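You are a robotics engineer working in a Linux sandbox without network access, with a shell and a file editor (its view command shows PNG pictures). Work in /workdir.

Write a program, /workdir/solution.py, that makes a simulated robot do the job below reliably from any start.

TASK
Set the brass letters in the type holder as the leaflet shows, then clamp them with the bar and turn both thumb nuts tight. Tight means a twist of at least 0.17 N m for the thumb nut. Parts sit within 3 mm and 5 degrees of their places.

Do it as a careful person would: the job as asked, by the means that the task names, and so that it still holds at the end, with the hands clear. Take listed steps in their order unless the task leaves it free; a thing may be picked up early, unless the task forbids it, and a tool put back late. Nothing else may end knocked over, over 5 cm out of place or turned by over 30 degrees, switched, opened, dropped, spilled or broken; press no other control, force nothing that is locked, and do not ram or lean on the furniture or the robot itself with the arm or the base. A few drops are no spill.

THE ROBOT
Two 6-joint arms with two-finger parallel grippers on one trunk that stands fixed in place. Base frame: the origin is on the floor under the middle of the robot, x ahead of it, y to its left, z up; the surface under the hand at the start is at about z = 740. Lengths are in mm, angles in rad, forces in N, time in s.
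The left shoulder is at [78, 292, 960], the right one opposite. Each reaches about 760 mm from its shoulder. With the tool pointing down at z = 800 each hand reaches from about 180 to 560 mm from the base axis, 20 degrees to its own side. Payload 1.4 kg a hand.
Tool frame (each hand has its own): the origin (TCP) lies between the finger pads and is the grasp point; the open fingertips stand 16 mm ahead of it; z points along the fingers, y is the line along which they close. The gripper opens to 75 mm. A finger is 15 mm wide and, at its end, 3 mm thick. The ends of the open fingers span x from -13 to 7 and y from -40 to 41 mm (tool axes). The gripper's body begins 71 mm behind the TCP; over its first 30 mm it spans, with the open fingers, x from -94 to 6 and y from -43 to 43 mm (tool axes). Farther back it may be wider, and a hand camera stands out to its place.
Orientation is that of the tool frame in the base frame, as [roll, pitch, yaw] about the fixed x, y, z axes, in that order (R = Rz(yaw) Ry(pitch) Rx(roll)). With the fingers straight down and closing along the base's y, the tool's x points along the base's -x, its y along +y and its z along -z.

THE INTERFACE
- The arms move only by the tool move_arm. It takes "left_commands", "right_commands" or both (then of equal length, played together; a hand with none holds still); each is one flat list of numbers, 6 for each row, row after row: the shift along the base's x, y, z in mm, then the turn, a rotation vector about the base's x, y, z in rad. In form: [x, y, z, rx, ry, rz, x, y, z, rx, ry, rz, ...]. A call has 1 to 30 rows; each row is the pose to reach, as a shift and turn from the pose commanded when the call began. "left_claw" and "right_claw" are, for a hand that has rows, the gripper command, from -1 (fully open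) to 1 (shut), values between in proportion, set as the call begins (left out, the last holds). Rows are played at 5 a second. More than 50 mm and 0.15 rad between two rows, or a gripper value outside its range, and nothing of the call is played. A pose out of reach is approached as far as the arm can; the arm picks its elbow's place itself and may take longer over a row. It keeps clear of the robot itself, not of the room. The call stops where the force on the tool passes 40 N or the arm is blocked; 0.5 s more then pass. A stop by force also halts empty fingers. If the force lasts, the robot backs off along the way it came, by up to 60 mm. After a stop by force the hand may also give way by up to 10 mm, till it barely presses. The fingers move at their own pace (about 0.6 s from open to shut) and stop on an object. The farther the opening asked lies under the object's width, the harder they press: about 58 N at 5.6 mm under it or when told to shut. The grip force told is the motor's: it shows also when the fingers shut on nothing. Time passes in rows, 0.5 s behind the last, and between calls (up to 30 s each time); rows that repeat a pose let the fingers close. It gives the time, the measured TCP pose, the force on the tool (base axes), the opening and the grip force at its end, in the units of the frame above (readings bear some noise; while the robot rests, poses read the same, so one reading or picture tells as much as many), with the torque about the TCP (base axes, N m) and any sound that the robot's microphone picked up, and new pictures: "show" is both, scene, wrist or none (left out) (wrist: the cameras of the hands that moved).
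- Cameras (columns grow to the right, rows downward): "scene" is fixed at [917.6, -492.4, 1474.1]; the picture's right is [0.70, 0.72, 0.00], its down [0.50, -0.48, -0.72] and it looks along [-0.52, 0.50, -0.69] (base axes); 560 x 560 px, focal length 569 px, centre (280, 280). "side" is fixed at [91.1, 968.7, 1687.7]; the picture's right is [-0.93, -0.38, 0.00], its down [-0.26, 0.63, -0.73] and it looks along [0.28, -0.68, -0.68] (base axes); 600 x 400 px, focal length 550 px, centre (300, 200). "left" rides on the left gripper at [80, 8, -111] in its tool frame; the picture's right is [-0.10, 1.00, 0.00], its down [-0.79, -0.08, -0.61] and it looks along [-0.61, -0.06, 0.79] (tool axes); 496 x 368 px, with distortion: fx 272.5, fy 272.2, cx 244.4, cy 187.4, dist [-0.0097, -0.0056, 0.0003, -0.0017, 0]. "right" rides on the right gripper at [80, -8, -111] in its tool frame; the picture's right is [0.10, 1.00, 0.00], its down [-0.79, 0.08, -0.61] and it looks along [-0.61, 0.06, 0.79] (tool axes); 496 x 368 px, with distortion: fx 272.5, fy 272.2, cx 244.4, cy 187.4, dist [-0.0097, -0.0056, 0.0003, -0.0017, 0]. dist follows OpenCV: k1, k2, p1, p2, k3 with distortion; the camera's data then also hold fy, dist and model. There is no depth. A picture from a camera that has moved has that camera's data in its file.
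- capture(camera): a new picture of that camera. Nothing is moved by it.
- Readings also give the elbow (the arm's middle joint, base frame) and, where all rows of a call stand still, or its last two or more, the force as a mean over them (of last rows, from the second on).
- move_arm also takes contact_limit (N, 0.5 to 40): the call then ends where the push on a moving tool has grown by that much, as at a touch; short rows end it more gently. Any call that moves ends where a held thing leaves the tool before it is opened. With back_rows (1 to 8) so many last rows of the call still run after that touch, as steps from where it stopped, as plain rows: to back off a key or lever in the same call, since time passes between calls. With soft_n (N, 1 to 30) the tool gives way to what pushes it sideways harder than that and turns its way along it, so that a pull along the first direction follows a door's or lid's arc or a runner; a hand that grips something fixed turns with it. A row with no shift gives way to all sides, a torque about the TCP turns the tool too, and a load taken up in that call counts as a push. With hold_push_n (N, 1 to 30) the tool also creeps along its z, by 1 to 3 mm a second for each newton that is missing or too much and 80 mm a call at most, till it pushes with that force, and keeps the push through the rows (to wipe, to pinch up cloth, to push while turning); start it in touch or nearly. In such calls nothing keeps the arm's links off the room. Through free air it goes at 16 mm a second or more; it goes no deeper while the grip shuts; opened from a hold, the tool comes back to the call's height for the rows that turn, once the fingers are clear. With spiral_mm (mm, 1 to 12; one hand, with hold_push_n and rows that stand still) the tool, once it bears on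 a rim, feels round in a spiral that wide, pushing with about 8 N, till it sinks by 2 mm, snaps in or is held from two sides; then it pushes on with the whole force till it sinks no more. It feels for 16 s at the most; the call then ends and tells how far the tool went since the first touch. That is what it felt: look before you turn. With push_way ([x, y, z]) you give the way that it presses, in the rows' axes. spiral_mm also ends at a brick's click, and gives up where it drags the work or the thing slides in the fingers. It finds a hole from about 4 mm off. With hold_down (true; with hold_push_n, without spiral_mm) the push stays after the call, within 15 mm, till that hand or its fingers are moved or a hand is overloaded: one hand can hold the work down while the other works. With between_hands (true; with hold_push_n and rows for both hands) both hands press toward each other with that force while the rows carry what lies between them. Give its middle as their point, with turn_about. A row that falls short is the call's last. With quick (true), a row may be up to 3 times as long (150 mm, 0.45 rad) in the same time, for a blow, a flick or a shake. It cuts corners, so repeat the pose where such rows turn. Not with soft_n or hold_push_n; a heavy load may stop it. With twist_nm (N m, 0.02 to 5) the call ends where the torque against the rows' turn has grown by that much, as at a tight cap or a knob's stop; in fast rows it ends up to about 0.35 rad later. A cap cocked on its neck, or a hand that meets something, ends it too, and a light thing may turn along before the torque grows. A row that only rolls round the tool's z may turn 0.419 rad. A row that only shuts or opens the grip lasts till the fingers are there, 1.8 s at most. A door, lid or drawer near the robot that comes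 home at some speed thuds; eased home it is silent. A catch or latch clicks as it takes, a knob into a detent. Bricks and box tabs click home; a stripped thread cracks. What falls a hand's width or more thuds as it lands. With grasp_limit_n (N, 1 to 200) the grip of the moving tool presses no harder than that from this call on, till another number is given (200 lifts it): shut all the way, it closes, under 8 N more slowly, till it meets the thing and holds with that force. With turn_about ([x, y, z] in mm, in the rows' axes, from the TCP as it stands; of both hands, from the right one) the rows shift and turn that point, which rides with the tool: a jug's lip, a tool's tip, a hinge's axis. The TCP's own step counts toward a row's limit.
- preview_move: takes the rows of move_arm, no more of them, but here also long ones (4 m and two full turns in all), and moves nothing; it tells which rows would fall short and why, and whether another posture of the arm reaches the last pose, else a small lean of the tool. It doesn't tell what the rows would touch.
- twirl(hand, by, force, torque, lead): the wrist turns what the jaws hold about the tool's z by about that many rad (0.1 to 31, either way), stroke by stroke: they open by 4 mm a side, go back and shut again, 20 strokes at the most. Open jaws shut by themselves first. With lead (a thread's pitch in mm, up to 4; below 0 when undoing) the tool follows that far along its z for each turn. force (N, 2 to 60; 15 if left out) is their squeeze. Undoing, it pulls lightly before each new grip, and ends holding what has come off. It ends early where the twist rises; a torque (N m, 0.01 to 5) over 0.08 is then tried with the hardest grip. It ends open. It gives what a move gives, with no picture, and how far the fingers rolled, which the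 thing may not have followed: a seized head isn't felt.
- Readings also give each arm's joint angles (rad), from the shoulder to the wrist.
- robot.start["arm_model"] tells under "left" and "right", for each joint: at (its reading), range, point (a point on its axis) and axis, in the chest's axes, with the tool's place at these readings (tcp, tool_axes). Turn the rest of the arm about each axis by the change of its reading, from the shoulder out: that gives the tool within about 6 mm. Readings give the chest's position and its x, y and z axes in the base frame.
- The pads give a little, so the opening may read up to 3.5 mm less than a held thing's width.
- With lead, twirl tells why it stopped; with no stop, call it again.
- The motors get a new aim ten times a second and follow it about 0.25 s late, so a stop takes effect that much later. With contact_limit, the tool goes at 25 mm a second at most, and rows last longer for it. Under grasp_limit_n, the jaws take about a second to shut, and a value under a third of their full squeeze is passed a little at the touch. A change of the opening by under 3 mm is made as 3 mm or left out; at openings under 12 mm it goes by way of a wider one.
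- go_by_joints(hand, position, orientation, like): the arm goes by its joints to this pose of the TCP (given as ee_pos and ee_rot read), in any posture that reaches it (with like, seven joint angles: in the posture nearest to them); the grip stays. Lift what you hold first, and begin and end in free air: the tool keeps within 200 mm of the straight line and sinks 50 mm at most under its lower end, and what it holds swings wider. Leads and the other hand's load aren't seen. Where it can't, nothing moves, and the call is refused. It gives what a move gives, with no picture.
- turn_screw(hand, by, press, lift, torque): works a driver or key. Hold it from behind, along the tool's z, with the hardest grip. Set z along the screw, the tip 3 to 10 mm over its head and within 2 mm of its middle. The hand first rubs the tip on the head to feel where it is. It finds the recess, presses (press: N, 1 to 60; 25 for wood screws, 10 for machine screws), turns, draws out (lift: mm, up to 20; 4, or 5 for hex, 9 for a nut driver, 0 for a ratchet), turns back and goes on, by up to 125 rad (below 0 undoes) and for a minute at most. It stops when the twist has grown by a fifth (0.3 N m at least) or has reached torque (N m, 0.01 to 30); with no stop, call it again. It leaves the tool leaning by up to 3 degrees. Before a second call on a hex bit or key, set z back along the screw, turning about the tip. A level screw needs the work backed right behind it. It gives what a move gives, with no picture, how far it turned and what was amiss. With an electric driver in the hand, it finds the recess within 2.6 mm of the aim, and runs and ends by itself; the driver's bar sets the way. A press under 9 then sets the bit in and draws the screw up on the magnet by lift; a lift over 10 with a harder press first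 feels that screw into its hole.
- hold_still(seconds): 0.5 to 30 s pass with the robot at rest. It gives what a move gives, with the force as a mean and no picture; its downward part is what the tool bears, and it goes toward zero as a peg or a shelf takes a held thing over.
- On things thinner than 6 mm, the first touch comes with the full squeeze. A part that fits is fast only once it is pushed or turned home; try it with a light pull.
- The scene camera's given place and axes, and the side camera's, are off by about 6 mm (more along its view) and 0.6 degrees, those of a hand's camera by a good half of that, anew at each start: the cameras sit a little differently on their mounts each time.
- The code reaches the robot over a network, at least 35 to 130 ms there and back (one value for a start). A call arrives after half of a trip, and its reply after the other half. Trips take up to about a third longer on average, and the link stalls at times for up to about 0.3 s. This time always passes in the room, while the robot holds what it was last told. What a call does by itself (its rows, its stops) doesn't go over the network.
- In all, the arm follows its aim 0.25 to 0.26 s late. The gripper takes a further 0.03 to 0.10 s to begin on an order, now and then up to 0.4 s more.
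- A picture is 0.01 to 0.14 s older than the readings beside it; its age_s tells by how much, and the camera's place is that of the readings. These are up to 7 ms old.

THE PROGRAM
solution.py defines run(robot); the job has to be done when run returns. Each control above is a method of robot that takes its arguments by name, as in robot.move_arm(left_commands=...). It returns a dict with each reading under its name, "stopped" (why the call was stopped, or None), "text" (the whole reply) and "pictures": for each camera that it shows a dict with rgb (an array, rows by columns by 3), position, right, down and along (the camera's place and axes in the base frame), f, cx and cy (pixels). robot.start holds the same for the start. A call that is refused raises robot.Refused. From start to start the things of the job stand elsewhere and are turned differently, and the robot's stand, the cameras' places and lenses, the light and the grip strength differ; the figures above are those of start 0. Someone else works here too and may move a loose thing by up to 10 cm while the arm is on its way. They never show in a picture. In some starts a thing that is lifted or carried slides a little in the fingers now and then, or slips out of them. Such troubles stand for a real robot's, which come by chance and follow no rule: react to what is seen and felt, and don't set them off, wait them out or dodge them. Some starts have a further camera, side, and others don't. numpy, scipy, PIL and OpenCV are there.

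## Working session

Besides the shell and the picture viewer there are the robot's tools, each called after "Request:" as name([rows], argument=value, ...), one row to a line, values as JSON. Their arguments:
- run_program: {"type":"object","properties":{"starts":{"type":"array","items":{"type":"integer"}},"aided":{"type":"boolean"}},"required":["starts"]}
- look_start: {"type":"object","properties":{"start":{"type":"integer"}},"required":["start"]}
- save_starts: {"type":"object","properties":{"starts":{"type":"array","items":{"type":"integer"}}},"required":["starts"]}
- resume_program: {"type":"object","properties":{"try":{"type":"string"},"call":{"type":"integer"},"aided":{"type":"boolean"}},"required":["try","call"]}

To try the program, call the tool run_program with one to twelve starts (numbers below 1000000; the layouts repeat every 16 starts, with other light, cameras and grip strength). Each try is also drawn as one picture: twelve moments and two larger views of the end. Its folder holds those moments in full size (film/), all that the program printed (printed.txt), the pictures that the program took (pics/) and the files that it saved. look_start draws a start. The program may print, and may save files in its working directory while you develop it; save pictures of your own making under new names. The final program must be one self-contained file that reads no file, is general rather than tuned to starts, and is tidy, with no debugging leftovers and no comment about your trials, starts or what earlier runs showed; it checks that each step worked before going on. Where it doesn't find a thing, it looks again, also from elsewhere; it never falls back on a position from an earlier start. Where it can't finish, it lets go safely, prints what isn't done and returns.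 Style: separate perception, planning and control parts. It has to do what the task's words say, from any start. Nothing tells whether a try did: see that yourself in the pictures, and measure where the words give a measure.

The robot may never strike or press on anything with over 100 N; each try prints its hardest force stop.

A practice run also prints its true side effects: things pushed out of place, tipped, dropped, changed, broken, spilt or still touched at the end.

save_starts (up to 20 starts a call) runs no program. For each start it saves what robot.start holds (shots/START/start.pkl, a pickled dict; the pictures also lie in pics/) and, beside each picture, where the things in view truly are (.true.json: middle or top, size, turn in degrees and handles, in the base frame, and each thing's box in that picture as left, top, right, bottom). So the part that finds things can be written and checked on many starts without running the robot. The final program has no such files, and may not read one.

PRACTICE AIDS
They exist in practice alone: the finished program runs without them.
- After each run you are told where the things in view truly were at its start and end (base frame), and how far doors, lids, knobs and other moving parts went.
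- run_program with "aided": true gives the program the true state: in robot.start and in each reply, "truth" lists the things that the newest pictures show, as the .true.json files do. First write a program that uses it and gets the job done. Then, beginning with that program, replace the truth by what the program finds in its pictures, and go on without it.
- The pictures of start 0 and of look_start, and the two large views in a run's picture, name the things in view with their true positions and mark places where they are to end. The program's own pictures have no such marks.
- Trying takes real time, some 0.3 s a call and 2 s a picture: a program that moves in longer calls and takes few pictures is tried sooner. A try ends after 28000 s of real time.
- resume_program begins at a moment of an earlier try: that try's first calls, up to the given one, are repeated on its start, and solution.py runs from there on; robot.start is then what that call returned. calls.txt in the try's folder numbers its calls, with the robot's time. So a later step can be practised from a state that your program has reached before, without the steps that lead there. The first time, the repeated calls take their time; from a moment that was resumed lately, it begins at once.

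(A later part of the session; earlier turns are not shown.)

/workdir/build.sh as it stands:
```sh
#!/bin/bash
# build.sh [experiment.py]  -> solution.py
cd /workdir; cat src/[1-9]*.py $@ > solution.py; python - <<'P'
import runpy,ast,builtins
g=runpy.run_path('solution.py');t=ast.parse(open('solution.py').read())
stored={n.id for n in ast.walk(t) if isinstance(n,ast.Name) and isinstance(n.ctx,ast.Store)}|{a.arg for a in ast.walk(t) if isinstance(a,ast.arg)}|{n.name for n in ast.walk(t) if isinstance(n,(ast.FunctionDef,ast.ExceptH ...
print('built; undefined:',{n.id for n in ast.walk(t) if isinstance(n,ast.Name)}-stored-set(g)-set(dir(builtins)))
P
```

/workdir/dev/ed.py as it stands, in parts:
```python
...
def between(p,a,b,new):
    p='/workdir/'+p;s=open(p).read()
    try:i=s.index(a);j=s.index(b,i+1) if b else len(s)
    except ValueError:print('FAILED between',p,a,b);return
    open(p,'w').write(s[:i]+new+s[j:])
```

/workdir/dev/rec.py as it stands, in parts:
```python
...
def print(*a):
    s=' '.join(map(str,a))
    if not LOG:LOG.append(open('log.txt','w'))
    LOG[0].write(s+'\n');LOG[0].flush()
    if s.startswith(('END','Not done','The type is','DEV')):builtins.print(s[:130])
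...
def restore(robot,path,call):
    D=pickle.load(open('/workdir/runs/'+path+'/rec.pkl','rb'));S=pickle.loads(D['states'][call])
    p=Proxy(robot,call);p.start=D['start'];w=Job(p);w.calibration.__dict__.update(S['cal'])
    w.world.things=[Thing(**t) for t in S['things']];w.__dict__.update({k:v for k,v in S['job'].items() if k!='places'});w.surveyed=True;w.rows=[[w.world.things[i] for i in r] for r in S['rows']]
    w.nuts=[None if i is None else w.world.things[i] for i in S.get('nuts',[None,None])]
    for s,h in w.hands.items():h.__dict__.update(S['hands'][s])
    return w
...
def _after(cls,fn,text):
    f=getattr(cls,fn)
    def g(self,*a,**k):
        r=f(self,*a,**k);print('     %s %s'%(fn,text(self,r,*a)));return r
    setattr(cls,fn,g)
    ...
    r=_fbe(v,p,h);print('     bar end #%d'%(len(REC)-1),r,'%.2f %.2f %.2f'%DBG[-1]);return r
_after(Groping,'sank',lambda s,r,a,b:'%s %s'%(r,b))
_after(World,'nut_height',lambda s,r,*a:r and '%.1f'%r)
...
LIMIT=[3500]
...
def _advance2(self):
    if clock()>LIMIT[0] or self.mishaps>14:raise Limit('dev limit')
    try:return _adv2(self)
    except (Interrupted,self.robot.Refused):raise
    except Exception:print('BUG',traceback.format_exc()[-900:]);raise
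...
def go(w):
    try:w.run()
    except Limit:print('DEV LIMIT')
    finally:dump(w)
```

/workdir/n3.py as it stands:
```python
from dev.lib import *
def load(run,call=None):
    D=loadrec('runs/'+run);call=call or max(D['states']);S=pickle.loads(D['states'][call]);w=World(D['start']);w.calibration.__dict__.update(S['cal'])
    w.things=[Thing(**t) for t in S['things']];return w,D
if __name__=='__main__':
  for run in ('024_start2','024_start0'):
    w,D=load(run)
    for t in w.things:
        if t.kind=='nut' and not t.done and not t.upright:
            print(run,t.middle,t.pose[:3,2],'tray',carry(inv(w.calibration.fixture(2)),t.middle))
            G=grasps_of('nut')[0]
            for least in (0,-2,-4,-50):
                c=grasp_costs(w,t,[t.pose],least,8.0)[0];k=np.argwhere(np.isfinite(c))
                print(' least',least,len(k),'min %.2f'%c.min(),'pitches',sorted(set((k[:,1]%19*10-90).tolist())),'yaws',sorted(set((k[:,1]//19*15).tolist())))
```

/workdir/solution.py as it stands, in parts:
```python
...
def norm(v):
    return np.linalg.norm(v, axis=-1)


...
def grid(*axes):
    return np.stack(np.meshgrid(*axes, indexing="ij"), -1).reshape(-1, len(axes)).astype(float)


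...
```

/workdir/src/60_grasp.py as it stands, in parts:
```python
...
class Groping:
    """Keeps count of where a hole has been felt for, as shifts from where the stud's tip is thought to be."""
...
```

```bash
cd /workdir && grep -n -B8 "finds no way" runs/026_start1/log.txt | grep -v preview | sed -E 's/  (recover) .*\[/  \1 [/' | cut -c1-150 | head -12;  grep -n -A12 "t799 c481" runs/026_start1/log.txt | cut -c1-150; grep -n -A12 "t1323 c772" runs/026_start1/log.txt | cut -c1-190;  grep -n -A8 "t1119 c611\|t881 c490\|t1991 c1007" runs/026_start8/log.txt | cut -c1-150 | grep "pick\|recover\|inspect"
```

```text
164-       press   [-1.3 -2.1 -0.9] [-0.4  0.1 -0.1] F[1.6 3.  0.3]
165-     look #91 r t775 n180 jump [ 0.3  0.3 -0.7]
166-     stands L True 0.99 [-0.1 -0.1] -0.6
167-  pick I!(216,300,763) left w13 cost 2.6   [t775 c444]
172:Trying again: the left arm finds no way there.
173-  recover [t784 c451]
174-     look #92 l t785 n63 jump [-0.2  0.2 -0.2]
175-  pick I!(216,300,763) left w13 cost 2.6   [t785 c453]
180:Trying again: the left arm finds no way there.
181-  recover [t785 c457]
182-     look #93 l t789 n57 jump [0.  0.1 0. ]
183-  pick I!(216,300,763) left w13 cost 2.6   [t789 c459]
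213:  recover F!(383,167,763) P!(255,236,763) R!(456,173,763) I!(216,300,763) T?(180,231,750 t90) bar(355,-422,759) nut(299,-468,749 t22) nut(460,-357
214-     look #97 l t802 n63 jump [ 0. -0. -0.]
215-  pick I!(216,300,763) left w18 cost 2.7   [t802 c483]
216-     look #98 l t808 n69 jump [ 0.5 -0.2 -0.1]
217-  put [255.   0. 740.] tilt 0  [t816 c491]
218-     look #99 l t821 n86 jump [ 0.2  0.4 -0.1] held [ 0.  -0.   0.1 -0.   0.1 -0. ] f0.99 o0.31
219-     look #100 l t830 n90 jump [ 0.1 -0.   0.2]
220-  pick I!(256,0,755) right w18 cost 1.4 last  [t830 c500]
221-     look #101 r t844 n136 jump [ 0.5 -0.6  0.7]
222-  seat I  [t854 c512]
223-     look #102 r t858 n158 jump [ 1.2 -0.2  0.3] held [-0.3  0.1  0.1  0.2  0.   0. ] f0.96 o0.77
224-       go      [ 1.5 10.7 16.1] [  0.2 -10.2   0.1] F[-0.4 -2.2 -0.6]
225-     look #103 r t860 n96 jump [ 0.2 -0.4  0. ] held [-0.2  0.   0.3  0.   0.3  0.1] f0.97 o0.60
355:  recover F!(384,167,763) P!(255,236,763) nut!(300,-467,749 t21) nut!(460,-357,753)  [t1323 c772]
356-     look #155 r t1325 n62 jump [-0.2  0.  -0.1]
357-  pick nut!(460,-356,753) right w24 cost 1.3 last  [t1325 c774]
358-     look #156 r t1333 n44 jump [-0.3  0.  -0.3]
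359-  start_nut right 180  [t1341 c783]
360-     look #157 r t1349 n79 jump [-0.5 -0.7 -0.3] held [ 0.4 -0.   0.3  0.   0.   0. ] fnan o0.31
361-     look #158 r t1357 n65 jump [-0.2  0.7 -0.2] held [ 0.1 -0.   0.1  0.   0.   0. ] fnan o0.49
362-     sank False [ 1.5 -1.2 -2.4]
363-     sank False [ 0.3  0.9 -2.5]
364-     sank False [ 0.6 -1.2 -2.7]
365-     sank False [-0.   0.9 -2.6]
366-     sank True [-0.6  1.6 -6. ]
367-     turn   h33.0 M0.03 lag -0.7 F[-0.6 -0.4  1.4] g24  t1388
165:  recover F!(539,74,763) E(655,199,755) P!(407,134,763) I!(476,241,763) bar(501,-519,760) nut!(462,-479,753) R!(566,-588,755) nut!(406,-376,753) L
167-  pick L!(378,-69,755) right w18 cost 1.3 last  [t883 c492]
221:  recover F!(539,74,763) P!(407,134,763) bar(501,-519,760) nut!(462,-479,753) R!(566,-588,755) nut!(406,-376,753) I?(361,-203,746 t90)  [t1119 c61
223-  inspect I?(361,-203,746 t90)  [t1121 c613]
225-  pick E!(356,-202,755) right w18 cost 1.5 last  [t1127 c616]
378:  recover F!(539,74,763) P!(407,134,763) nut!(464,-478,753)  [t1991 c1007]
380-  pick nut!(464,-478,753) right w24 cost 1.6 last  [t1993 c1009]
```

```bash
cd /workdir && cat src/35_fit.py
```

```text
# ======================================================================================
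# Perception: reading and fitting single parts
# ======================================================================================


def pieces_of(kind, place):
    return [carry(place, piece) for piece in SHAPES[kind].pieces]


@lru_cache(maxsize=4000)
def draw_face(kind, slant, blur):
    """The top and the walls of a face's relief as seen aslant, and the grid on which they are given."""
    slant, top = np.array(slant), ink(kind)
    level, relief = (NUT_HEIGHT, 0.0) if kind == "nut" else (TYPE_HEIGHT, TYPE_HEIGHT - BODY_HEIGHT)
    walls = np.max([np.roll(top, np.round(slant * relief * k / 3 / GRAIN).astype(int), (0, 1)) for k in range(4)], 0)
    span = np.arange(-12, 13) * GRAIN / blur
    offsets = grid(span, span)
    kernel = np.exp(-0.5 * ((offsets @ inv(np.eye(2) + np.outer(slant, slant))) * offsets).sum(1))
    drawn = cv2.filter2D(np.dstack([top, walls - top]), -1, (kernel / kernel.sum()).reshape(len(span), -1))
    half = (7.5, 7.5) if kind == "nut" else (BODY_DEPTH / 2 - 1.4, WIDTHS[kind] / 2 - 1.4)
    xs, ys = (3 * (np.arange(-int(h / CELL), int(h / CELL) + 1) + round(s * relief / CELL)) for h, s in zip(half, slant))
    drawn = drawn[np.ix_((xs + SHEET).clip(0, 2 * SHEET), (ys + SHEET).clip(0, 2 * SHEET))]
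    return drawn[..., 0], drawn[..., 1], grid(xs * GRAIN, ys * GRAIN, [level]).astype(np.float32)


def face_sight(view, place):
    """How a view sees the face of a part: the cosine, the slant, and the blur in mm."""
    sight = carry(inv(place), view.eye) - 25 * Z
    slant = np.round(10 * sight[:2] / max(sight[2], 0.25 * norm(sight))) / 10
    return unit(sight)[2], tuple(slant), round(0.95 * norm(sight) / view.focal[0], 1)


def evidence(kind, likeness):
    """How strongly a likeness speaks for a kind; a narrow glyph explains less than a wide one."""
    return -np.log(1.03 - max(likeness, 0) ** 2) * WIDTHS.get(kind, 18.0) ** 0.5


def read_face(view, place, reach, kinds, turns, hidden=None):
    """Search the plane of a face for glyphs. Gives for each kind its likeness and pose, the best first."""
    span = np.arange(-int((reach + 14) / CELL), int((reach + 14) / CELL) + 1) * CELL
    plane = grid(span, span, [NUT_HEIGHT if "nut" in kinds else TYPE_HEIGHT])
    best = {kind: (kind, -1.0, place) for kind in kinds}
    for frame in place @ spin(Z, np.asarray(turns, float)):
        pixels = view.project(carry(frame, plane))
        patch = view.sample(view.shine, pixels).reshape(len(span), -1)
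        unseen = cv2.blur((~view.shows(pixels, hidden)).reshape(patch.shape).astype(np.float32), (19, 19)) > 0.15
        for kind in kinds:
            top, walls, points = draw_face(kind, *face_sight(view, frame)[1:])
            score = cv2.matchTemplate(patch, top + 0.5 * walls, cv2.TM_CCOEFF_NORMED)
            i, j = np.array(top.shape) // 2
            xs, ys = span[i:-i] - points[:, 0].mean(), span[j:-j] - points[:, 1].mean()
            score[unseen[i:-i, j:-j] | (np.hypot(xs[:, None], ys) > reach)] = -1
            row, column = np.unravel_index(np.argmax(score), score.shape)
            if score[row, column] > best[kind][1]:
                best[kind] = kind, float(score[row, column]), frame @ pose((xs[row], ys[column], 0))
    return sorted(best.values(), key=lambda entry: -evidence(*entry[:2]))


def face_equations(view, kind, place, hidden):
    """The likeness of a face, and points on it with their misfits, slopes and weights; None if it is not seen."""
    cosine, slant, blur = face_sight(view, place)
    if cosine < 0.25:
        return None
    top, walls, local = draw_face(kind, slant, blur)
    blur /= cosine ** 0.5
    inset = np.c_[local[:, :2] - local[0, :2], local[-1, :2] - local[:, :2]]
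    rim = np.exp(-0.5 * ((inset + 0.5) / (blur + 0.2)) ** 2)  # stray light from the face's four edges
    points = carry(place, local)
    pixels = view.project(points)
    seen = view.shows(pixels, hidden)
    if seen.mean() < 0.65:
        return None
    top, walls, local, rim, points, pixels = (a[seen] for a in (top.ravel(), walls.ravel(), local, rim, points, pixels))
    values = view.sample(view.shine, pixels).astype(float)
    gains = np.linalg.lstsq(np.c_[top, walls, top ** 0, rim], values, rcond=1e-3)[0]
    shade = top + walls * np.clip(gains[1] / max(gains[0], 1), 0, 0.9)
    lit = np.c_[shade, top ** 0, shade[:, None] * local[:, :2]]
    model = lit @ np.linalg.lstsq(lit, values, rcond=1e-3)[0] if kind == "nut" else shade  # a nut's sheen is uneven
    likeness = float(np.corrcoef(model + 1e-4 * shade, values + 1e-4 * shade)[0, 1] * np.sign(gains[0]) ** (kind == "nut"))
    gradient = np.stack([view.sample(view.shine, pixels + d) - view.sample(view.shine, pixels - d)
                         for d in np.eye(2) / 2], -1)
    centre = carry(place, SHAPES[kind].middle)
    rows = np.einsum("ni,nij->nj", (gradient[:, None] @ view.slope(points))[:, 0], lever(points - centre))
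    basis = np.linalg.qr(np.c_[lit, rim])[0]
    rest, rows = values - basis @ (basis.T @ values), rows - basis @ (basis.T @ rows)
    noise = rest.std() + 1e-3
    return likeness, rest, rows, trust(rest, 4 * noise) * (0.25 / blur / noise) ** 2


def passage(origins, ways, low, high):
    """Where lines enter and leave a box; they miss it if they would leave before they enter."""
    ends = np.sort((np.array([low, high])[:, None] - origins) / (ways + 1e-9), 0)
    return ends[0].max(-1), ends[1].min(-1)


def silhouette(view, kind, place):
    """The edges along which a part stands out from its background."""
    shape = SHAPES[kind]
    sight = unit(carry(inv(place), view.eye) - shape.points)
    first, second = (sight * shape.first).sum(1), (sight * shape.second).sum(1)
    keep = first * second < 0
    if kind in WIDTHS:  # a block's face is dark, and brass behind brass shows no edge
        keep &= (shape.points[:, 2] < BODY_HEIGHT - 0.01) | (sight[:, 2] < 0)
    outward = unit(shape.first * abs(second)[:, None] + shape.second * abs(first)[:, None])
    if kind in WIDTHS:
        for low, high in shape.boxes:
            keep &= np.greater(*passage(shape.points + 0.5 * outward, sight, low, high))
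    return Outline(shape.points - 0.4 * outward, shape.along, outward, np.full(len(keep), BRASS))[keep].at(place)


@dataclass
class Fit:
    """A part's pose in a view, with how well its face and its outline agree there (NaN: not seen)."""

    kind: str
    pose: np.ndarray
    face: float
    outline: float


FREE = np.diag([6, 6, 6, 0.2, 0.2, 0.2])
LEVEL = np.diag([6, 6, 0, 0, 0, 0.2])


def fit_part(view, kind, place, spread, masks=(None, None), reaches=(4, 3, 2, 2, 2), face=True):
    """Refine a part's pose from its face and its outline.

    The columns of spread are the steps, about the part's middle, by which the pose may be off.
    The masks hold the pixels that cannot show the face, and those that cannot show the outline.
    """
    middle = pose(SHAPES[kind].middle)
    start, z = place @ middle, np.zeros(spread.shape[1])
    for reach in reaches:
        outline = silhouette(view, kind, place)
        expected = view.shows(view.project(outline.points), masks[1]).sum()
        good, found, normal = view.trace(outline, reach, masks[1])
        misfit, slope = view.misfit(outline.points[good], found[good], normal[good])
        rows = np.einsum("ni,nij->nj", slope, lever(outline.points[good] - carry(place, SHAPES[kind].middle)))
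        parts = [(misfit, rows, trust(misfit, max(1.2, reach / 1.5)) / 1.5 ** 2)]
        glyph = face_equations(view, kind, place, masks[0]) if face else None
        residual, rows, weight = map(np.concatenate, zip(*parts, *([glyph[1:]] if glyph else [])))
        rows = rows @ spread
        z = z - np.linalg.solve(rows.T @ (rows * weight[:, None]) + np.eye(len(z)), rows.T @ (weight * residual) + z)
        place = nudge(start, spread @ z) @ inv(middle)
    share = trust(misfit, 2.0).sum() / expected if expected > 10 else np.nan
    return Fit(kind, place, glyph[0] if glyph else np.nan, share)


def cover(view, kind, place, masks):
    """How much of a part's picture is brass, how much of a band round it, and how much of it shows."""
    body = view.paint(pieces_of(kind, place))
    band = (cv2.dilate(body, np.ones((7, 7), np.uint8)) > body) & (masks[1] == 0)
    inside = (body > 0) & (masks[0] == 0)
    showing = view.shows(view.project(carry(place, SHAPES[kind].points)), masks[0]).mean()
    return view.brass[inside].sum() / max(inside.sum(), 1), view.brass[band].sum() / max(band.sum(), 1), showing


def agreement(view, fit, masks):
    """How well the brass in a view agrees with a fit; a block's face is to be mostly dark."""
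    face, glaring = 0 * view.hidden, 0.0
    if fit.kind in WIDTHS and face_sight(view, fit.pose)[0] > 0.15:
        face = view.paint([carry(fit.pose, grid([-9, 9], np.multiply([-0.5, 0.5], WIDTHS[fit.kind]), [BODY_HEIGHT]))])
        shown = face > masks[0]
        glaring = max(view.brass[shown].sum() / (shown.sum() + 30) - 0.65, 0)
    inside, round_it, _ = cover(view, fit.kind, fit.pose, (masks[0] | face, masks[1]))
    return (np.nan_to_num(fit.outline) + inside - round_it - glaring) / 2


def match_outlines(view, guesses, reach, blocked):
    """Shift each guess (kind, pose) over the table to where its picture covers the brass best; best first."""
    centre = view.project(carry(guesses[0][1], SHAPES[guesses[0][0]].middle))
    scale = view.focal[0] / norm(guesses[0][1][:3, 3] - view.eye)
    small, large = int(24 * scale) + 4, int((24 + reach) * scale) + 4
    window = lambda image, half: cv2.getRectSubPix(image, (2 * half + 1,) * 2, tuple(map(float, np.round(centre))))
    votes = window(((2 * view.brass - 1) * (blocked == 0)).astype(np.float32), large)
    found = []
    for kind, place in guesses:
        body = window(view.paint(pieces_of(kind, place)), small)
        band = cv2.dilate(body, np.ones((5, 5), np.uint8)) - body
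        score = cv2.matchTemplate(votes, (body - 0.5 * band).astype(np.float32), cv2.TM_CCORR)
        shift = np.array(np.unravel_index(np.argmax(score), score.shape))[::-1] - (large - small)
        middle = carry(place, SHAPES[kind].middle)
        found.append((score.max(), kind, shifted(place, view.on_level(view.project(middle) + shift, middle[2]) - middle)))
    return [entry[1:] for entry in sorted(found, key=lambda entry: -entry[0])]


def edge_support(views, masks, edges, shifts):
    """For each shift of some edges, how well those in the views run along them: up to 1, NaN if they are not seen."""
    total = count = 0
    for view, mask in zip(views, masks):
        outline = edges.seen_from(view.eye)
        pixels = view.project(outline.points + shifts[:, None])
        along = unit((view.slope(outline.points) @ outline.along[..., None])[..., 0])
        across, lengthwise = (norm(view.sample(view.rgb, pixels + way) - view.sample(view.rgb, pixels - way))
                              for way in (along[:, ::-1] * (1, -1), along))
        seen = view.shows(pixels, mask)
        total, count = total + ((across - lengthwise) / (across + lengthwise + 15) * seen).sum(1), count + seen.sum(1)
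    return np.where(count > 9, total / np.maximum(count, 0.4 * (edges.kind != STEEL_FOOT).sum()), np.nan)


def fit_edges(views, masks, edges, place, spread, reaches):
    """Refine the pose of a body's edges in several views at once. Gives it and the share of them that was found.

    The spread of the pose is given in the body's own axes.
    """
    z, start, spread = np.zeros(6), place, np.kron(np.eye(2), place[:3, :3]) * spread
    for reach in reaches:
        parts, expected = [], 0
        for view, mask in zip(views, masks):
            outline = edges.at(place).seen_from(view.eye)
            expected += view.shows(view.project(outline.points), mask).sum()
            good, found, normal = view.trace(outline, reach, mask)
            misfit, slope = view.misfit(outline.points[good], found[good], normal[good])
            parts.append((misfit, np.einsum("ni,nij->nj", slope, lever(outline.points[good] - place[:3, 3]))))
        misfit, rows = map(np.concatenate, zip(*parts))
        rows, weight = rows @ spread, trust(misfit, max(1.0, reach / 1.5))
        z = z - np.linalg.solve(rows.T @ (rows * weight[:, None]) + np.eye(6), rows.T @ (weight * misfit) + z)
        place = nudge(start, spread @ z)
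    return place, trust(misfit, 2.0).sum() / expected if expected > 20 else np.nan


def fit_bar(views, masks, place, spread, reach, slide):
    """Slide the bar across and along itself to where its sides, and its ends and holes show. These count as its face."""
    def slid(edges, way, span):
        shifts = np.outer(np.arange(-span, span + 0.1, 0.5), way)
        support = edge_support(views, masks, edges.at(place), shifts)
        best = np.argmax(np.nan_to_num(support) - 0.002 * norm(shifts))
        return shifted(place, shifts[best] * (support[best] > 0.3)), support[best]

    place = slid(BAR_SIDES, place[:3, 0], reach)[0]
    place, share = fit_edges(views, masks, BAR_SIDES, place, spread, (3, 3, 2, 2))
    place, support = slid(BAR_MARKS, place[:3, 1], slide)
    return Fit("bar", place, support, share)


def find_bar_end(views, place, hole):
    """Search views from two sides for one end of the bar, near where a pose has it. Gives its hole, or None."""
    masks, middle = [view.hidden for view in views], pose(-hole)
    sides, marks = (edges[norm(edges.points - hole) < 30].at(middle) for edges in (BAR_SIDES, BAR_MARKS))
    place = place @ pose(hole)
    across = grid(np.arange(-18, 18.1, 0.75), [0], np.arange(-21, 21.1, 1.5)) @ place[:3, :3].T
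    support = np.nan_to_num(edge_support(views, masks, sides.at(place), across))
    best = np.argsort(-support)[:40]
    along = np.outer(np.arange(-30, 30.1, 0.75), place[:3, 1])
    shifts = (across[best, None] + along).reshape(-1, 3)
    total = np.repeat(support[best], len(along)) + np.nan_to_num(edge_support(views, masks, marks.at(place), shifts))
    place = shifted(place, shifts[np.argmax(total)])
    place, share = fit_edges(views, masks, sides + marks, place, [1.5, 1.5, 2, 0.01, 0.01, 0.02], (2, 2, 2))
    DBG.append((total.max(), support.max(), share))
    return place[:3, 3] if total.max() > 1.0 and share > 0.75 else None
DBG=[]
```

```bash
cd /workdir && cat > /tmp/e.py <<'E'
from dev.ed import *
sub('src/35_fit.py','''    start, z = place @ middle, np.zeros(spread.shape[1])
    for reach in reaches:
        outline = silhouette''','''    start, z = place @ middle, np.zeros(spread.shape[1])
    axis = np.r_[0, 0, 0, place[:3, 2]] * (kind == "nut")  # a nut's turn about its own axis does not show
    spread = spread - np.outer(axis, axis @ spread)
    for reach in reaches:
        outline = silhouette''')
sub('dev/rec.py',"_after(Groping,'sank'","_after(Hand,'is_caught',lambda s,r,*a:r)\n_after(Groping,'sank'")
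E
PYTHONPATH=. python /tmp/e.py; cat > e5.py <<'E'
def run(robot):
    LIMIT[0]=2100;go(restore(robot,'026_start5',762))
E
./build.sh dev/rec.py e5.py; python -c "import solution" && python -m pyflakes solution.py 2>/dev/null | head; python -c "
import pickle;D=pickle.load(open('runs/026_start5/rec.pkl','rb'));print([k for k in D['states'] if 640<k<800])"
```

```text
built; undefined: set()
[652, 677, 720, 762]
```

Request:
resume_program(try="026_start5", call=762)

```text
start 5: the program ran to its end; ended at 1822 s after 202 calls; force stops 0; side effects: none; picture: runs/027_start5/film.png
truly, at the start (base frame, mm): type holder middle [480.0, -105.0, 758.0], turned -90.0 degrees; letter o block middle [353.0, 250.0, 763.0], turned -90.0 degrees; letter r block middle [353.0, 120.0, 763.0], turned -90.0 degrees; letter r block middle [547.0, -320.0, 763.0], turned -90.0 degrees; letter a block middle [423.0, 234.0, 763.0], turned 98.0 degrees; letter v block middle [458.0, -539.0, 755.0], turned 65.0 degrees; letter e block middle [534.0, 109.0, 763.0], turned 65.0 degrees; letter l block middle [523.0, 190.0, 763.0], turned -144.0 degrees; letter a block middle [586.0, 170.0, 763.0], turned 93.0 degrees; letter t block middle [282.0, -400.0, 755.0], turned 120.0 degrees; letter e block middle [416.0, 45.0, 750.0], turned 166.0 degrees; letter l block middle [308.0, 184.0, 763.0], turned -169.0 degrees; letter i block middle [413.0, 292.0, 763.0], turned -128.0 degrees; letter e block middle [424.0, 127.0, 763.0], turned 60.0 degrees; letter r block middle [482.0, -320.0, 763.0], turned -90.0 degrees; clamp bar middle [450.0, -470.0, 760.0], turned 0.0 degrees
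truly, at the end (base frame, mm): type holder middle [480.0, -105.0, 758.0], turned -90.0 degrees; letter o block middle [500.0, -165.0, 763.0], turned -90.0 degrees; letter r block middle [459.0, -54.0, 763.0], turned -90.0 degrees; letter r block middle [501.0, -124.0, 763.0], turned -90.0 degrees; letter a block middle [501.0, -104.0, 763.0], turned -90.0 degrees; letter v block middle [501.0, -83.0, 763.0], turned -90.0 degrees; letter e block middle [458.0, -121.0, 763.0], turned -90.0 degrees; letter l block middle [459.0, -103.0, 763.0], turned -90.0 degrees; letter a block middle [458.0, -159.0, 763.0], turned -90.0 degrees; letter t block middle [458.0, -139.0, 763.0], turned -90.0 degrees; letter e block middle [459.0, -73.0, 763.0], turned -90.0 degrees; letter l block middle [501.0, -46.0, 763.0], turned -90.0 degrees; letter i block middle [459.0, -88.0, 763.0], turned 90.0 degrees; letter e block middle [501.0, -63.0, 763.0], turned -90.0 degrees; letter r block middle [501.0, -144.0, 763.0], turned -90.0 degrees; clamp bar middle [479.0, -105.0, 763.0], turned 90.0 degrees
The type is set and clamped.
END t1822 call 964 mishaps 1 rows ['ORRAVEL', 'ATELIER'] F!(481,117,763) P!(351,182,763)
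```

```bash
cd /workdir && grep -v "^     turn" runs/027_start5/log.txt | cut -c1-150 | head -60
```

```text
  pick nut!(399,-330,753) right w24 cost 1.6 last  [t1373 c762]
     look #0 r t1378 n74 jump [-0.2  0.1  0.3]
  start_nut right 140  [t1387 c771]
     look #1 r t1393 n168 jump [ 0.2 -0.4  0.6] held [ 0.5 -0.   0.1 -0.  -0.2  0. ] fnan o0.75
     look #2 r t1398 n120 jump [-0.4  1.   0. ] held [-0.1 -0.  -0.1 -0.  -0.1  0. ] fnan o0.52
     sank False [-0.2 -0.8 -4.5]
     sank False [-1.2  1.  -4.8]
     sank False [ 0.6 -1.4 -4.8]
     sank False [-1.3  1.2 -4.7]
     is_caught False
     sank False [ 2.   2.1 -1.4]
     sank False [ 2.1 -1.3 -1.4]
     sank False [-1.1  4.3 -1.3]
     sank False [-2.3 -2.  -1.5]
     is_caught False
     sank True [-0.1 -1.1 -4.7]
survey done t1451 [ 478.4 -108.    -0.   448.8  182.2   -0.   447.4 -398.    -0. ]
F!(481,117,763) P!(351,182,763)
     look #3 l t1464 n112 jump [-0.3 -0.4  0.3]
     nut_height 32.1
     look #4 l t1572 n0 jump [ 0.3  0.4 -0.2]
     nut_height 29.2
     look #5 l t1580 n118 jump [0.5 1.1 0.1]
     nut_height 28.6
     pull_tight 0.07 read 0.06 0.02 0.04 0.05 0.04 0.00 0.02 0.05 0.04 0.02 0.06 0.07 0.06 0.04 tilt 20 angle 160
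     look #6 l t1697 n82 jump [ 0.6 -0.6  0.3]
     nut_height 27.4
     look #7 l t1706 n117 jump [1.1 1.6 0.1]
     nut_height 26.6
     pull_tight 0.28 read 0.00 0.02 0.05 0.04 0.02 0.06 0.07 0.06 0.04 0.02 0.01 -0.01 0.24 0.29 tilt 20 angle 160
     look #8 l t1737 n123 jump [-1.  -1.1  0.1]
     nut_height 26.6
     look #9 r t1750 n131 jump [ 0.2 -0.4 -0.7]
     nut_height 28.0
     pull_tight 0.29 read 0.06 0.07 0.06 0.04 0.02 0.01 -0.01 0.24 0.29 0.02 0.01 0.02 0.26 0.31 tilt 0 angle 180
     look #10 r t1816 n128 jump [0.  0.9 0.1]
     nut_height 26.0
The type is set and clamped.
END t1822 call 964 mishaps 1 rows ['ORRAVEL', 'ATELIER'] F!(481,117,763) P!(351,182,763)
```

```bash
cd /workdir && cat > /tmp/e.py <<'E'
from dev.ed import *
between('src/60_grasp.py','class Groping:','@dataclass\nclass Stroke','''class Groping:
    """Keeps count of where a hole has been felt for, as shifts from where the stud's tip is thought to be."""

    SPOTS = grid(np.arange(-6, 6.1, 0.5), np.arange(-6, 6.1, 0.5), [0])
    SINK = 2.3  # a touch that ends this far under the highest one has found the hole

    def __init__(self):
        self.touches = []  # where each began and ended
        self.strays = []  # by how much each landing missed its aim

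    @property
    def top(self):
        return max(end[2] for _, end in self.touches)

    def _covered(self, start, ends):
        """How surely the hole would have sunk on at each spot, in going from a start to each of some ends."""
        spots, ways = self.SPOTS - start * (1, 1, 0), (ends - start)[..., None, :] * (1, 1, 0)
        share = np.clip((spots * ways).sum(-1) / (norm(ways) ** 2 + 1e-6), 0, 1)
        return 0.85 * np.exp(-norm(spots - share[..., None] * ways) ** 2)

    def _chances(self):
        near = lambda point: np.exp(-norm(self.SPOTS - point * (1, 1, 0)) / 1.3)
        return near(0 * Z) * np.prod([near(end) if end[2] < self.top - self.SINK else 1 - self._covered(start, end)
                                      for start, end in self.touches], 0)

    def landing(self):
        """Where to aim next from above. The first landing is beside the hole, and tells the height of the tip."""
        if not self.strays:
            return 4.0 * X
        return self.SPOTS[np.argmax(self._chances())] - np.sum(self.strays, 0) / (len(self.strays) + 0.3) + self.top * Z

    def sweep(self, start):
        """Where to slide next."""
        gain = self._covered(start, self.SPOTS) @ self._chances() / (norm(self.SPOTS - start * (1, 1, 0)) + 8)
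        return self.SPOTS[np.argmax(gain)] + self.top * Z

    def sank(self, start, end):
        """Take note of a touch that went from a start to an end. Tells whether the hole has sunk on."""
        self.touches.append((start, end))
        return end[2] < self.top - self.SINK


''')
E
PYTHONPATH=. python /tmp/e.py; ./build.sh dev/rec.py e4.py; python - <<'E'
import solution as s, numpy as np
g=s.Groping();print(g.landing());g.strays.append(np.array([-3.,-.8,0]))
for p in ([-.2,-.8,-4.5],[-1.2,1,-4.8],[.6,-1.4,-4.8],[2,2.1,-1.4]):
    p=np.array(p);print(g.sank(p,p),g.sweep(p),g.landing())
E
cat e4.py; grep -n "LIMIT=" dev/rec.py
```

```text
built; undefined: set()
[4. 0. 0.]
False [ 0.5  2.  -4.5] [ 2.3  1.1 -4.5]
False [ 2.  -0.5 -4.5] [ 2.3  0.6 -4.5]
False [ 0.5  2.  -4.5] [ 2.8  1.1 -4.5]
False [-0.5 -1.  -1.4] [ 2.3  0.1 -1.4]
def run(robot):go(Job(Proxy(robot)))
135:LIMIT=[3500]
```

```bash
cd /workdir && sed -i 's/self.mishaps>14/self.mishaps>24/' dev/rec.py && ./build.sh dev/rec.py e4.py && python -c "import solution" && df -h /workdir | tail -1
```

```text
built; undefined: set()
/dev/vda        252G  4.1G   78G   5% /
```

Request:
run_program(starts=[10,11,12,13,14,15,20,25])

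```text
start 10: the program ran to its end; ended at 2077 s after 1103 calls; force stops 0; side effects: none; picture: runs/028_start10/film.png
truly, at the start (base frame, mm): type holder middle [430.0, -105.0, 758.0], turned -90.0 degrees; letter o block middle [530.0, 291.0, 763.0], turned 7.0 degrees; letter r block middle [475.0, 177.0, 763.0], turned 99.0 degrees; letter r block middle [497.0, -320.0, 763.0], turned -90.0 degrees; letter a block middle [484.0, 283.0, 763.0], turned -156.0 degrees; letter v block middle [302.0, -320.0, 763.0], turned -90.0 degrees; letter e block middle [527.0, 143.0, 763.0], turned 3.0 degrees; letter l block middle [231.0, 108.0, 755.0], turned 84.0 degrees; letter a block middle [242.0, 190.0, 755.0], turned 59.0 degrees; letter t block middle [367.0, -320.0, 763.0], turned -90.0 degrees; letter e block middle [492.0, 230.0, 763.0], turned -84.0 degrees; letter l block middle [228.0, 149.0, 755.0], turned 104.0 degrees; letter i block middle [279.0, 334.0, 746.0], turned 12.0 degrees; letter e block middle [393.0, 146.0, 763.0], turned 104.0 degrees; letter r block middle [487.0, -544.0, 755.0], turned -127.0 degrees; clamp bar middle [400.0, -470.0, 760.0], turned 0.0 degrees
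truly, at the end (base frame, mm): type holder middle [430.0, -105.0, 758.0], turned -90.0 degrees; letter o block middle [451.0, -165.0, 763.0], turned -90.0 degrees; letter r block middle [408.0, -53.0, 763.0], turned -90.0 degrees; letter r block middle [451.0, -144.0, 763.0], turned -90.0 degrees; letter a block middle [451.0, -104.0, 763.0], turned -90.0 degrees; letter v block middle [451.0, -83.0, 763.0], turned -90.0 degrees; letter e block middle [408.0, -120.0, 763.0], turned -90.0 degrees; letter l block middle [451.0, -45.0, 763.0], turned -89.0 degrees; letter a block middle [408.0, -159.0, 763.0], turned -90.0 degrees; letter t block middle [408.0, -139.0, 763.0], turned -90.0 degrees; letter e block middle [451.0, -63.0, 763.0], turned -90.0 degrees; letter l block middle [408.0, -103.0, 763.0], turned -90.0 degrees; letter i block middle [408.0, -88.0, 763.0], turned -90.0 degrees; letter e block middle [408.0, -72.0, 763.0], turned -90.0 degrees; letter r block middle [451.0, -124.0, 763.0], turned -90.0 degrees; clamp bar middle [430.0, -106.0, 763.0], turned 90.0 degrees
The type is set and clamped.
END t2077 call 1103 mishaps 7 rows ['ORRAVEL', 'ATELIER'] F!(441,111,763) P!(311,177,763)

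start 11: the program ran to its end; ended at 1655 s after 834 calls; force stops 0; side effects: none; picture: runs/028_start11/film.png
truly, at the start (base frame, mm): type holder middle [430.0, -105.0, 758.0], turned -90.0 degrees; letter o block middle [371.0, 292.0, 763.0], turned 31.0 degrees; letter r block middle [256.0, 136.0, 763.0], turned 5.0 degrees; letter r block middle [497.0, -320.0, 763.0], turned -90.0 degrees; letter a block middle [532.0, 295.0, 755.0], turned -87.0 degrees; letter v block middle [302.0, -320.0, 763.0], turned -90.0 degrees; letter e block middle [482.0, 131.0, 763.0], turned -155.0 degrees; letter l block middle [249.0, 199.0, 763.0], turned 0.0 degrees; letter a block middle [307.0, 123.0, 763.0], turned -10.0 degrees; letter t block middle [367.0, -320.0, 763.0], turned -90.0 degrees; letter e block middle [365.0, 74.0, 763.0], turned 164.0 degrees; letter l block middle [336.0, 177.0, 763.0], turned 122.0 degrees; letter i block middle [292.0, 53.0, 746.0], turned 155.0 degrees; letter e block middle [434.0, 162.0, 763.0], turned -42.0 degrees; letter r block middle [395.0, -551.0, 755.0], turned -20.0 degrees; clamp bar middle [400.0, -470.0, 760.0], turned 0.0 degrees
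truly, at the end (base frame, mm): type holder middle [430.0, -105.0, 758.0], turned -90.0 degrees; letter o block middle [451.0, -165.0, 763.0], turned -90.0 degrees; letter r block middle [451.0, -124.0, 763.0], turned -90.0 degrees; letter r block middle [451.0, -144.0, 763.0], turned -90.0 degrees; letter a block middle [409.0, -159.0, 763.0], turned -90.0 degrees; letter v block middle [451.0, -83.0, 763.0], turned -90.0 degrees; letter e block middle [409.0, -72.0, 763.0], turned -90.0 degrees; letter l block middle [451.0, -45.0, 763.0], turned -90.0 degrees; letter a block middle [451.0, -104.0, 763.0], turned -90.0 degrees; letter t block middle [409.0, -139.0, 763.0], turned -90.0 degrees; letter e block middle [451.0, -63.0, 763.0], turned -90.0 degrees; letter l block middle [409.0, -103.0, 763.0], turned -90.0 degrees; letter i block middle [409.0, -88.0, 763.0], turned 90.0 degrees; letter e block middle [409.0, -120.0, 763.0], turned -90.0 degrees; letter r block middle [409.0, -53.0, 763.0], turned -90.0 degrees; clamp bar middle [430.0, -105.0, 763.0], turned 90.0 degrees
The type is set and clamped.
END t1655 call 834 mishaps 0 rows ['ORRAVEL', 'ATELIER'] F!(410,109,763) P!(289,191,763)

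start 12: the program ran to its end; ended at 1919 s after 991 calls; force stops 0; side effects: none; picture: runs/028_start12/film.png
truly, at the start (base frame, mm): type holder middle [380.0, -55.0, 758.0], turned -90.0 degrees; letter o block middle [210.0, 345.0, 763.0], turned -43.0 degrees; letter r block middle [377.0, 242.0, 763.0], turned -121.0 degrees; letter r block middle [403.0, -502.0, 755.0], turned 167.0 degrees; letter a block middle [434.0, 331.0, 763.0], turned -118.0 degrees; letter v block middle [252.0, -270.0, 763.0], turned -90.0 degrees; letter e block middle [180.0, 249.0, 755.0], turned -57.0 degrees; letter l block middle [318.0, 235.0, 763.0], turned -90.0 degrees; letter a block middle [487.0, 219.0, 763.0], turned -48.0 degrees; letter t block middle [317.0, -270.0, 763.0], turned -90.0 degrees; letter e block middle [465.0, 284.0, 763.0], turned -37.0 degrees; letter l block middle [250.0, 192.0, 763.0], turned 22.0 degrees; letter i block middle [519.0, 313.0, 746.0], turned -136.0 degrees; letter e block middle [441.0, 234.0, 763.0], turned -29.0 degrees; letter r block middle [382.0, -270.0, 763.0], turned -90.0 degrees; clamp bar middle [350.0, -420.0, 760.0], turned 0.0 degrees
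truly, at the end (base frame, mm): type holder middle [380.0, -55.0, 758.0], turned -90.0 degrees; letter o block middle [401.0, -115.0, 763.0], turned -90.0 degrees; letter r block middle [401.0, -74.0, 763.0], turned -90.0 degrees; letter r block middle [359.0, -3.0, 763.0], turned -90.0 degrees; letter a block middle [359.0, -109.0, 763.0], turned -90.0 degrees; letter v block middle [401.0, -33.0, 763.0], turned -90.0 degrees; letter e block middle [359.0, -22.0, 763.0], turned -90.0 degrees; letter l block middle [401.0, 4.0, 763.0], turned -90.0 degrees; letter a block middle [401.0, -54.0, 763.0], turned -90.0 degrees; letter t block middle [359.0, -89.0, 763.0], turned -90.0 degrees; letter e block middle [401.0, -13.0, 763.0], turned -90.0 degrees; letter l block middle [359.0, -53.0, 763.0], turned -90.0 degrees; letter i block middle [359.0, -38.0, 763.0], turned -90.0 degrees; letter e block middle [359.0, -70.0, 763.0], turned -90.0 degrees; letter r block middle [401.0, -94.0, 763.0], turned -90.0 degrees; clamp bar middle [380.0, -56.0, 763.0], turned 90.0 degrees
The type is set and clamped.
END t1919 call 991 mishaps 3 rows ['ORRAVEL', 'ATELIER'] F!(389,168,763) P!(259,235,763)

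start 13: the program ran to its end; ended at 2087 s after 1050 calls; force stops 0; side effects: none; picture: runs/028_start13/film.png
truly, at the start (base frame, mm): type holder middle [380.0, -55.0, 758.0], turned -90.0 degrees; letter o block middle [178.0, 261.0, 750.0], turned 129.0 degrees; letter r block middle [321.0, 246.0, 763.0], turned -28.0 degrees; letter r block middle [447.0, -270.0, 763.0], turned -90.0 degrees; letter a block middle [421.0, 299.0, 763.0], turned -44.0 degrees; letter v block middle [252.0, -270.0, 763.0], turned -90.0 degrees; letter e block middle [397.0, 247.0, 763.0], turned -33.0 degrees; letter l block middle [435.0, 167.0, 763.0], turned 21.0 degrees; letter a block middle [177.0, 178.0, 750.0], turned -2.0 degrees; letter t block middle [193.0, -489.0, 755.0], turned 178.0 degrees; letter e block middle [342.0, 135.0, 763.0], turned -69.0 degrees; letter l block middle [179.0, 221.0, 755.0], turned 99.0 degrees; letter i block middle [283.0, 271.0, 763.0], turned 149.0 degrees; letter e block middle [517.0, 224.0, 749.0], turned -168.0 degrees; letter r block middle [417.0, -505.0, 755.0], turned 19.0 degrees; clamp bar middle [350.0, -420.0, 760.0], turned 0.0 degrees
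truly, at the end (base frame, mm): type holder middle [380.0, -55.0, 758.0], turned -90.0 degrees; letter o block middle [401.0, -115.0, 763.0], turned -90.0 degrees; letter r block middle [401.0, -74.0, 763.0], turned -90.0 degrees; letter r block middle [401.0, -94.0, 763.0], turned -90.0 degrees; letter a block middle [401.0, -54.0, 763.0], turned -90.0 degrees; letter v block middle [401.0, -33.0, 763.0], turned -90.0 degrees; letter e block middle [401.0, -13.0, 763.0], turned -90.0 degrees; letter l block middle [401.0, 4.0, 763.0], turned -90.0 degrees; letter a block middle [359.0, -109.0, 763.0], turned -90.0 degrees; letter t block middle [359.0, -89.0, 763.0], turned -90.0 degrees; letter e block middle [359.0, -70.0, 763.0], turned -90.0 degrees; letter l block middle [359.0, -53.0, 763.0], turned -90.0 degrees; letter i block middle [359.0, -38.0, 763.0], turned 90.0 degrees; letter e block middle [359.0, -22.0, 763.0], turned -90.0 degrees; letter r block middle [359.0, -3.0, 763.0], turned -90.0 degrees; clamp bar middle [380.0, -55.0, 763.0], turned 90.0 degrees
The type is set and clamped.
END t2087 call 1050 mishaps 3 rows ['ORRAVEL', 'ATELIER'] F!(385,158,763) P!(257,229,763)

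start 14: the program ran to its end; ended at 2324 s after 1168 calls; force stops 0; side effects: none; picture: runs/028_start14/film.png
truly, at the start (base frame, mm): type holder middle [480.0, -5.0, 758.0], turned -90.0 degrees; letter o block middle [463.0, 434.0, 750.0], turned -10.0 degrees; letter r block middle [531.0, 209.0, 763.0], turned 140.0 degrees; letter r block middle [547.0, -220.0, 763.0], turned -90.0 degrees; letter a block middle [505.0, 384.0, 763.0], turned -108.0 degrees; letter v block middle [352.0, -220.0, 763.0], turned -90.0 degrees; letter e block middle [277.0, 259.0, 755.0], turned -157.0 degrees; letter l block middle [395.0, 260.0, 763.0], turned -115.0 degrees; letter a block middle [523.0, 285.0, 763.0], turned 1.0 degrees; letter t block middle [281.0, -245.0, 755.0], turned -81.0 degrees; letter e block middle [536.0, 146.0, 749.0], turned -99.0 degrees; letter l block middle [593.0, 195.0, 763.0], turned 121.0 degrees; letter i block middle [445.0, 307.0, 763.0], turned 70.0 degrees; letter e block middle [592.0, 241.0, 763.0], turned -105.0 degrees; letter r block middle [482.0, -220.0, 763.0], turned -90.0 degrees; clamp bar middle [450.0, -370.0, 760.0], turned 0.0 degrees
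truly, at the end (base frame, mm): type holder middle [480.0, -5.0, 758.0], turned -90.0 degrees; letter o block middle [501.0, -65.0, 763.0], turned -90.0 degrees; letter r block middle [459.0, 47.0, 763.0], turned -90.0 degrees; letter r block middle [501.0, -24.0, 763.0], turned -90.0 degrees; letter a block middle [459.0, -59.0, 763.0], turned -90.0 degrees; letter v block middle [501.0, 17.0, 763.0], turned -90.0 degrees; letter e block middle [459.0, 28.0, 763.0], turned -90.0 degrees; letter l block middle [501.0, 55.0, 763.0], turned -90.0 degrees; letter a block middle [501.0, -4.0, 763.0], turned -90.0 degrees; letter t block middle [459.0, -39.0, 763.0], turned -90.0 degrees; letter e block middle [501.0, 37.0, 763.0], turned -90.0 degrees; letter l block middle [459.0, -3.0, 763.0], turned -90.0 degrees; letter i block middle [459.0, 12.0, 763.0], turned -90.0 degrees; letter e block middle [459.0, -20.0, 763.0], turned -90.0 degrees; letter r block middle [501.0, -44.0, 763.0], turned -90.0 degrees; clamp bar middle [480.0, -5.0, 763.0], turned 90.0 degrees
The type is set and clamped.
END t2324 call 1168 mishaps 3 rows ['ORRAVEL', 'ATELIER'] F!(490,215,763) P!(358,279,763)

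start 15: the program ran to its end; ended at 2318 s after 1220 calls; force stops 0; side effects: none; picture: runs/028_start15/film.png
truly, at the start (base frame, mm): type holder middle [430.0, -105.0, 758.0], turned -90.0 degrees; letter o block middle [277.0, 280.0, 763.0], turned 99.0 degrees; letter r block middle [303.0, 120.0, 763.0], turned -90.0 degrees; letter r block middle [483.0, -550.0, 755.0], turned -167.0 degrees; letter a block middle [345.0, 277.0, 763.0], turned -92.0 degrees; letter v block middle [237.0, -391.0, 758.0], turned -115.0 degrees; letter e block middle [364.0, 173.0, 763.0], turned 164.0 degrees; letter l block middle [572.0, 158.0, 748.0], turned -158.0 degrees; letter a block middle [465.0, 160.0, 763.0], turned -141.0 degrees; letter t block middle [367.0, -320.0, 763.0], turned -90.0 degrees; letter e block middle [512.0, 209.0, 763.0], turned -160.0 degrees; letter l block middle [234.0, 99.0, 755.0], turned 57.0 degrees; letter i block middle [374.0, 45.0, 746.0], turned 104.0 degrees; letter e block middle [215.0, 166.0, 750.0], turned 100.0 degrees; letter r block middle [432.0, -320.0, 763.0], turned -90.0 degrees; clamp bar middle [400.0, -470.0, 760.0], turned 0.0 degrees
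truly, at the end (base frame, mm): type holder middle [430.0, -105.0, 758.0], turned -90.0 degrees; letter o block middle [451.0, -165.0, 763.0], turned 90.0 degrees; letter r block middle [451.0, -124.0, 763.0], turned -90.0 degrees; letter r block middle [409.0, -53.0, 763.0], turned -90.0 degrees; letter a block middle [451.0, -104.0, 763.0], turned -90.0 degrees; letter v block middle [451.0, -83.0, 763.0], turned -90.0 degrees; letter e block middle [451.0, -63.0, 763.0], turned -90.0 degrees; letter l block middle [409.0, -103.0, 763.0], turned -90.0 degrees; letter a block middle [408.0, -159.0, 763.0], turned -90.0 degrees; letter t block middle [408.0, -139.0, 763.0], turned -90.0 degrees; letter e block middle [409.0, -120.0, 763.0], turned -90.0 degrees; letter l block middle [451.0, -46.0, 763.0], turned -90.0 degrees; letter i block middle [409.0, -88.0, 763.0], turned -90.0 degrees; letter e block middle [409.0, -72.0, 763.0], turned -90.0 degrees; letter r block middle [451.0, -144.0, 763.0], turned -90.0 degrees; clamp bar middle [429.0, -105.0, 763.0], turned 90.0 degrees
The type is set and clamped.
END t2318 call 1220 mishaps 1 rows ['ORRAVEL', 'ATELIER'] F!(428,131,763) P!(295,191,763)

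start 20: the program ran to its end; ended at 3134 s after 1582 calls; force stops 0; side effects: none; picture: runs/028_start20/film.png
truly, at the start (base frame, mm): type holder middle [530.0, -5.0, 758.0], turned -90.0 degrees; letter o block middle [543.0, 436.0, 750.0], turned 158.0 degrees; letter r block middle [597.0, 263.0, 763.0], turned -131.0 degrees; letter r block middle [598.0, -220.0, 763.0], turned -90.0 degrees; letter a block middle [597.0, 311.0, 763.0], turned 134.0 degrees; letter v block middle [403.0, -220.0, 763.0], turned -90.0 degrees; letter e block middle [535.0, 257.0, 763.0], turned 37.0 degrees; letter l block middle [439.0, 254.0, 763.0], turned 87.0 degrees; letter a block middle [480.0, 279.0, 763.0], turned -44.0 degrees; letter t block middle [468.0, -220.0, 763.0], turned -90.0 degrees; letter e block middle [560.0, 357.0, 763.0], turned 11.0 degrees; letter l block middle [326.0, 202.0, 755.0], turned 43.0 degrees; letter i block middle [419.0, 140.0, 750.0], turned 173.0 degrees; letter e block middle [367.0, 296.0, 763.0], turned -165.0 degrees; letter r block middle [548.0, -459.0, 755.0], turned -126.0 degrees; clamp bar middle [500.0, -370.0, 760.0], turned 0.0 degrees
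truly, at the end (base frame, mm): type holder middle [530.0, -5.0, 758.0], turned -90.0 degrees; letter o block middle [551.0, -65.0, 763.0], turned 90.0 degrees; letter r block middle [509.0, 47.0, 763.0], turned -90.0 degrees; letter r block middle [551.0, -24.0, 763.0], turned -90.0 degrees; letter a block middle [509.0, -59.0, 763.0], turned -90.0 degrees; letter v block middle [551.0, 17.0, 763.0], turned -90.0 degrees; letter e block middle [509.0, -20.0, 763.0], turned -90.0 degrees; letter l block middle [509.0, -3.0, 763.0], turned -90.0 degrees; letter a block middle [551.0, -4.0, 763.0], turned -90.0 degrees; letter t block middle [509.0, -39.0, 763.0], turned -90.0 degrees; letter e block middle [551.0, 37.0, 763.0], turned -90.0 degrees; letter l block middle [551.0, 54.0, 763.0], turned -90.0 degrees; letter i block middle [509.0, 12.0, 763.0], turned -90.0 degrees; letter e block middle [509.0, 28.0, 763.0], turned -90.0 degrees; letter r block middle [551.0, -44.0, 763.0], turned -90.0 degrees; clamp bar middle [530.0, -4.0, 763.0], turned 90.0 degrees
The type is set and clamped.
END t3134 call 1582 mishaps 13 rows ['ORRAVEL', 'ATELIER'] F!(542,218,763) P!(411,284,763) lump?(574,-388,761)

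start 25: the program ran to its end; ended at 1851 s after 949 calls; force stops 0; side effects: none; picture: runs/028_start25/film.png
truly, at the start (base frame, mm): type holder middle [380.0, -155.0, 758.0], turned -90.0 degrees; letter o block middle [455.0, 29.0, 763.0], turned -99.0 degrees; letter r block middle [305.0, 78.0, 763.0], turned -19.0 degrees; letter r block middle [447.0, -370.0, 763.0], turned -90.0 degrees; letter a block middle [424.0, 221.0, 763.0], turned 23.0 degrees; letter v block middle [307.0, -594.0, 755.0], turned -51.0 degrees; letter e block middle [412.0, 76.0, 763.0], turned 10.0 degrees; letter l block middle [198.0, 97.0, 763.0], turned -61.0 degrees; letter a block middle [303.0, 149.0, 763.0], turned 2.0 degrees; letter t block middle [317.0, -370.0, 763.0], turned -90.0 degrees; letter e block middle [366.0, 160.0, 763.0], turned 22.0 degrees; letter l block middle [213.0, 138.0, 763.0], turned -175.0 degrees; letter i block middle [532.0, 244.0, 750.0], turned -90.0 degrees; letter e block middle [482.0, 90.0, 763.0], turned -121.0 degrees; letter r block middle [382.0, -370.0, 763.0], turned -90.0 degrees; clamp bar middle [350.0, -520.0, 760.0], turned 0.0 degrees
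truly, at the end (base frame, mm): type holder middle [380.0, -155.0, 758.0], turned -90.0 degrees; letter o block middle [401.0, -215.0, 763.0], turned -90.0 degrees; letter r block middle [358.0, -103.0, 763.0], turned -90.0 degrees; letter r block middle [401.0, -194.0, 763.0], turned -90.0 degrees; letter a block middle [358.0, -209.0, 763.0], turned -90.0 degrees; letter v block middle [401.0, -133.0, 763.0], turned -90.0 degrees; letter e block middle [358.0, -170.0, 763.0], turned -90.0 degrees; letter l block middle [401.0, -95.0, 763.0], turned -90.0 degrees; letter a block middle [401.0, -154.0, 763.0], turned -90.0 degrees; letter t block middle [359.0, -189.0, 763.0], turned -90.0 degrees; letter e block middle [401.0, -113.0, 763.0], turned -90.0 degrees; letter l block middle [359.0, -153.0, 763.0], turned -90.0 degrees; letter i block middle [359.0, -138.0, 763.0], turned -90.0 degrees; letter e block middle [359.0, -122.0, 763.0], turned -90.0 degrees; letter r block middle [401.0, -174.0, 763.0], turned -90.0 degrees; clamp bar middle [380.0, -155.0, 763.0], turned 90.0 degrees
The type is set and clamped.
END t1851 call 949 mishaps 5 rows ['ORRAVEL', 'ATELIER'] F!(371,64,763) P!(244,136,763)
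```

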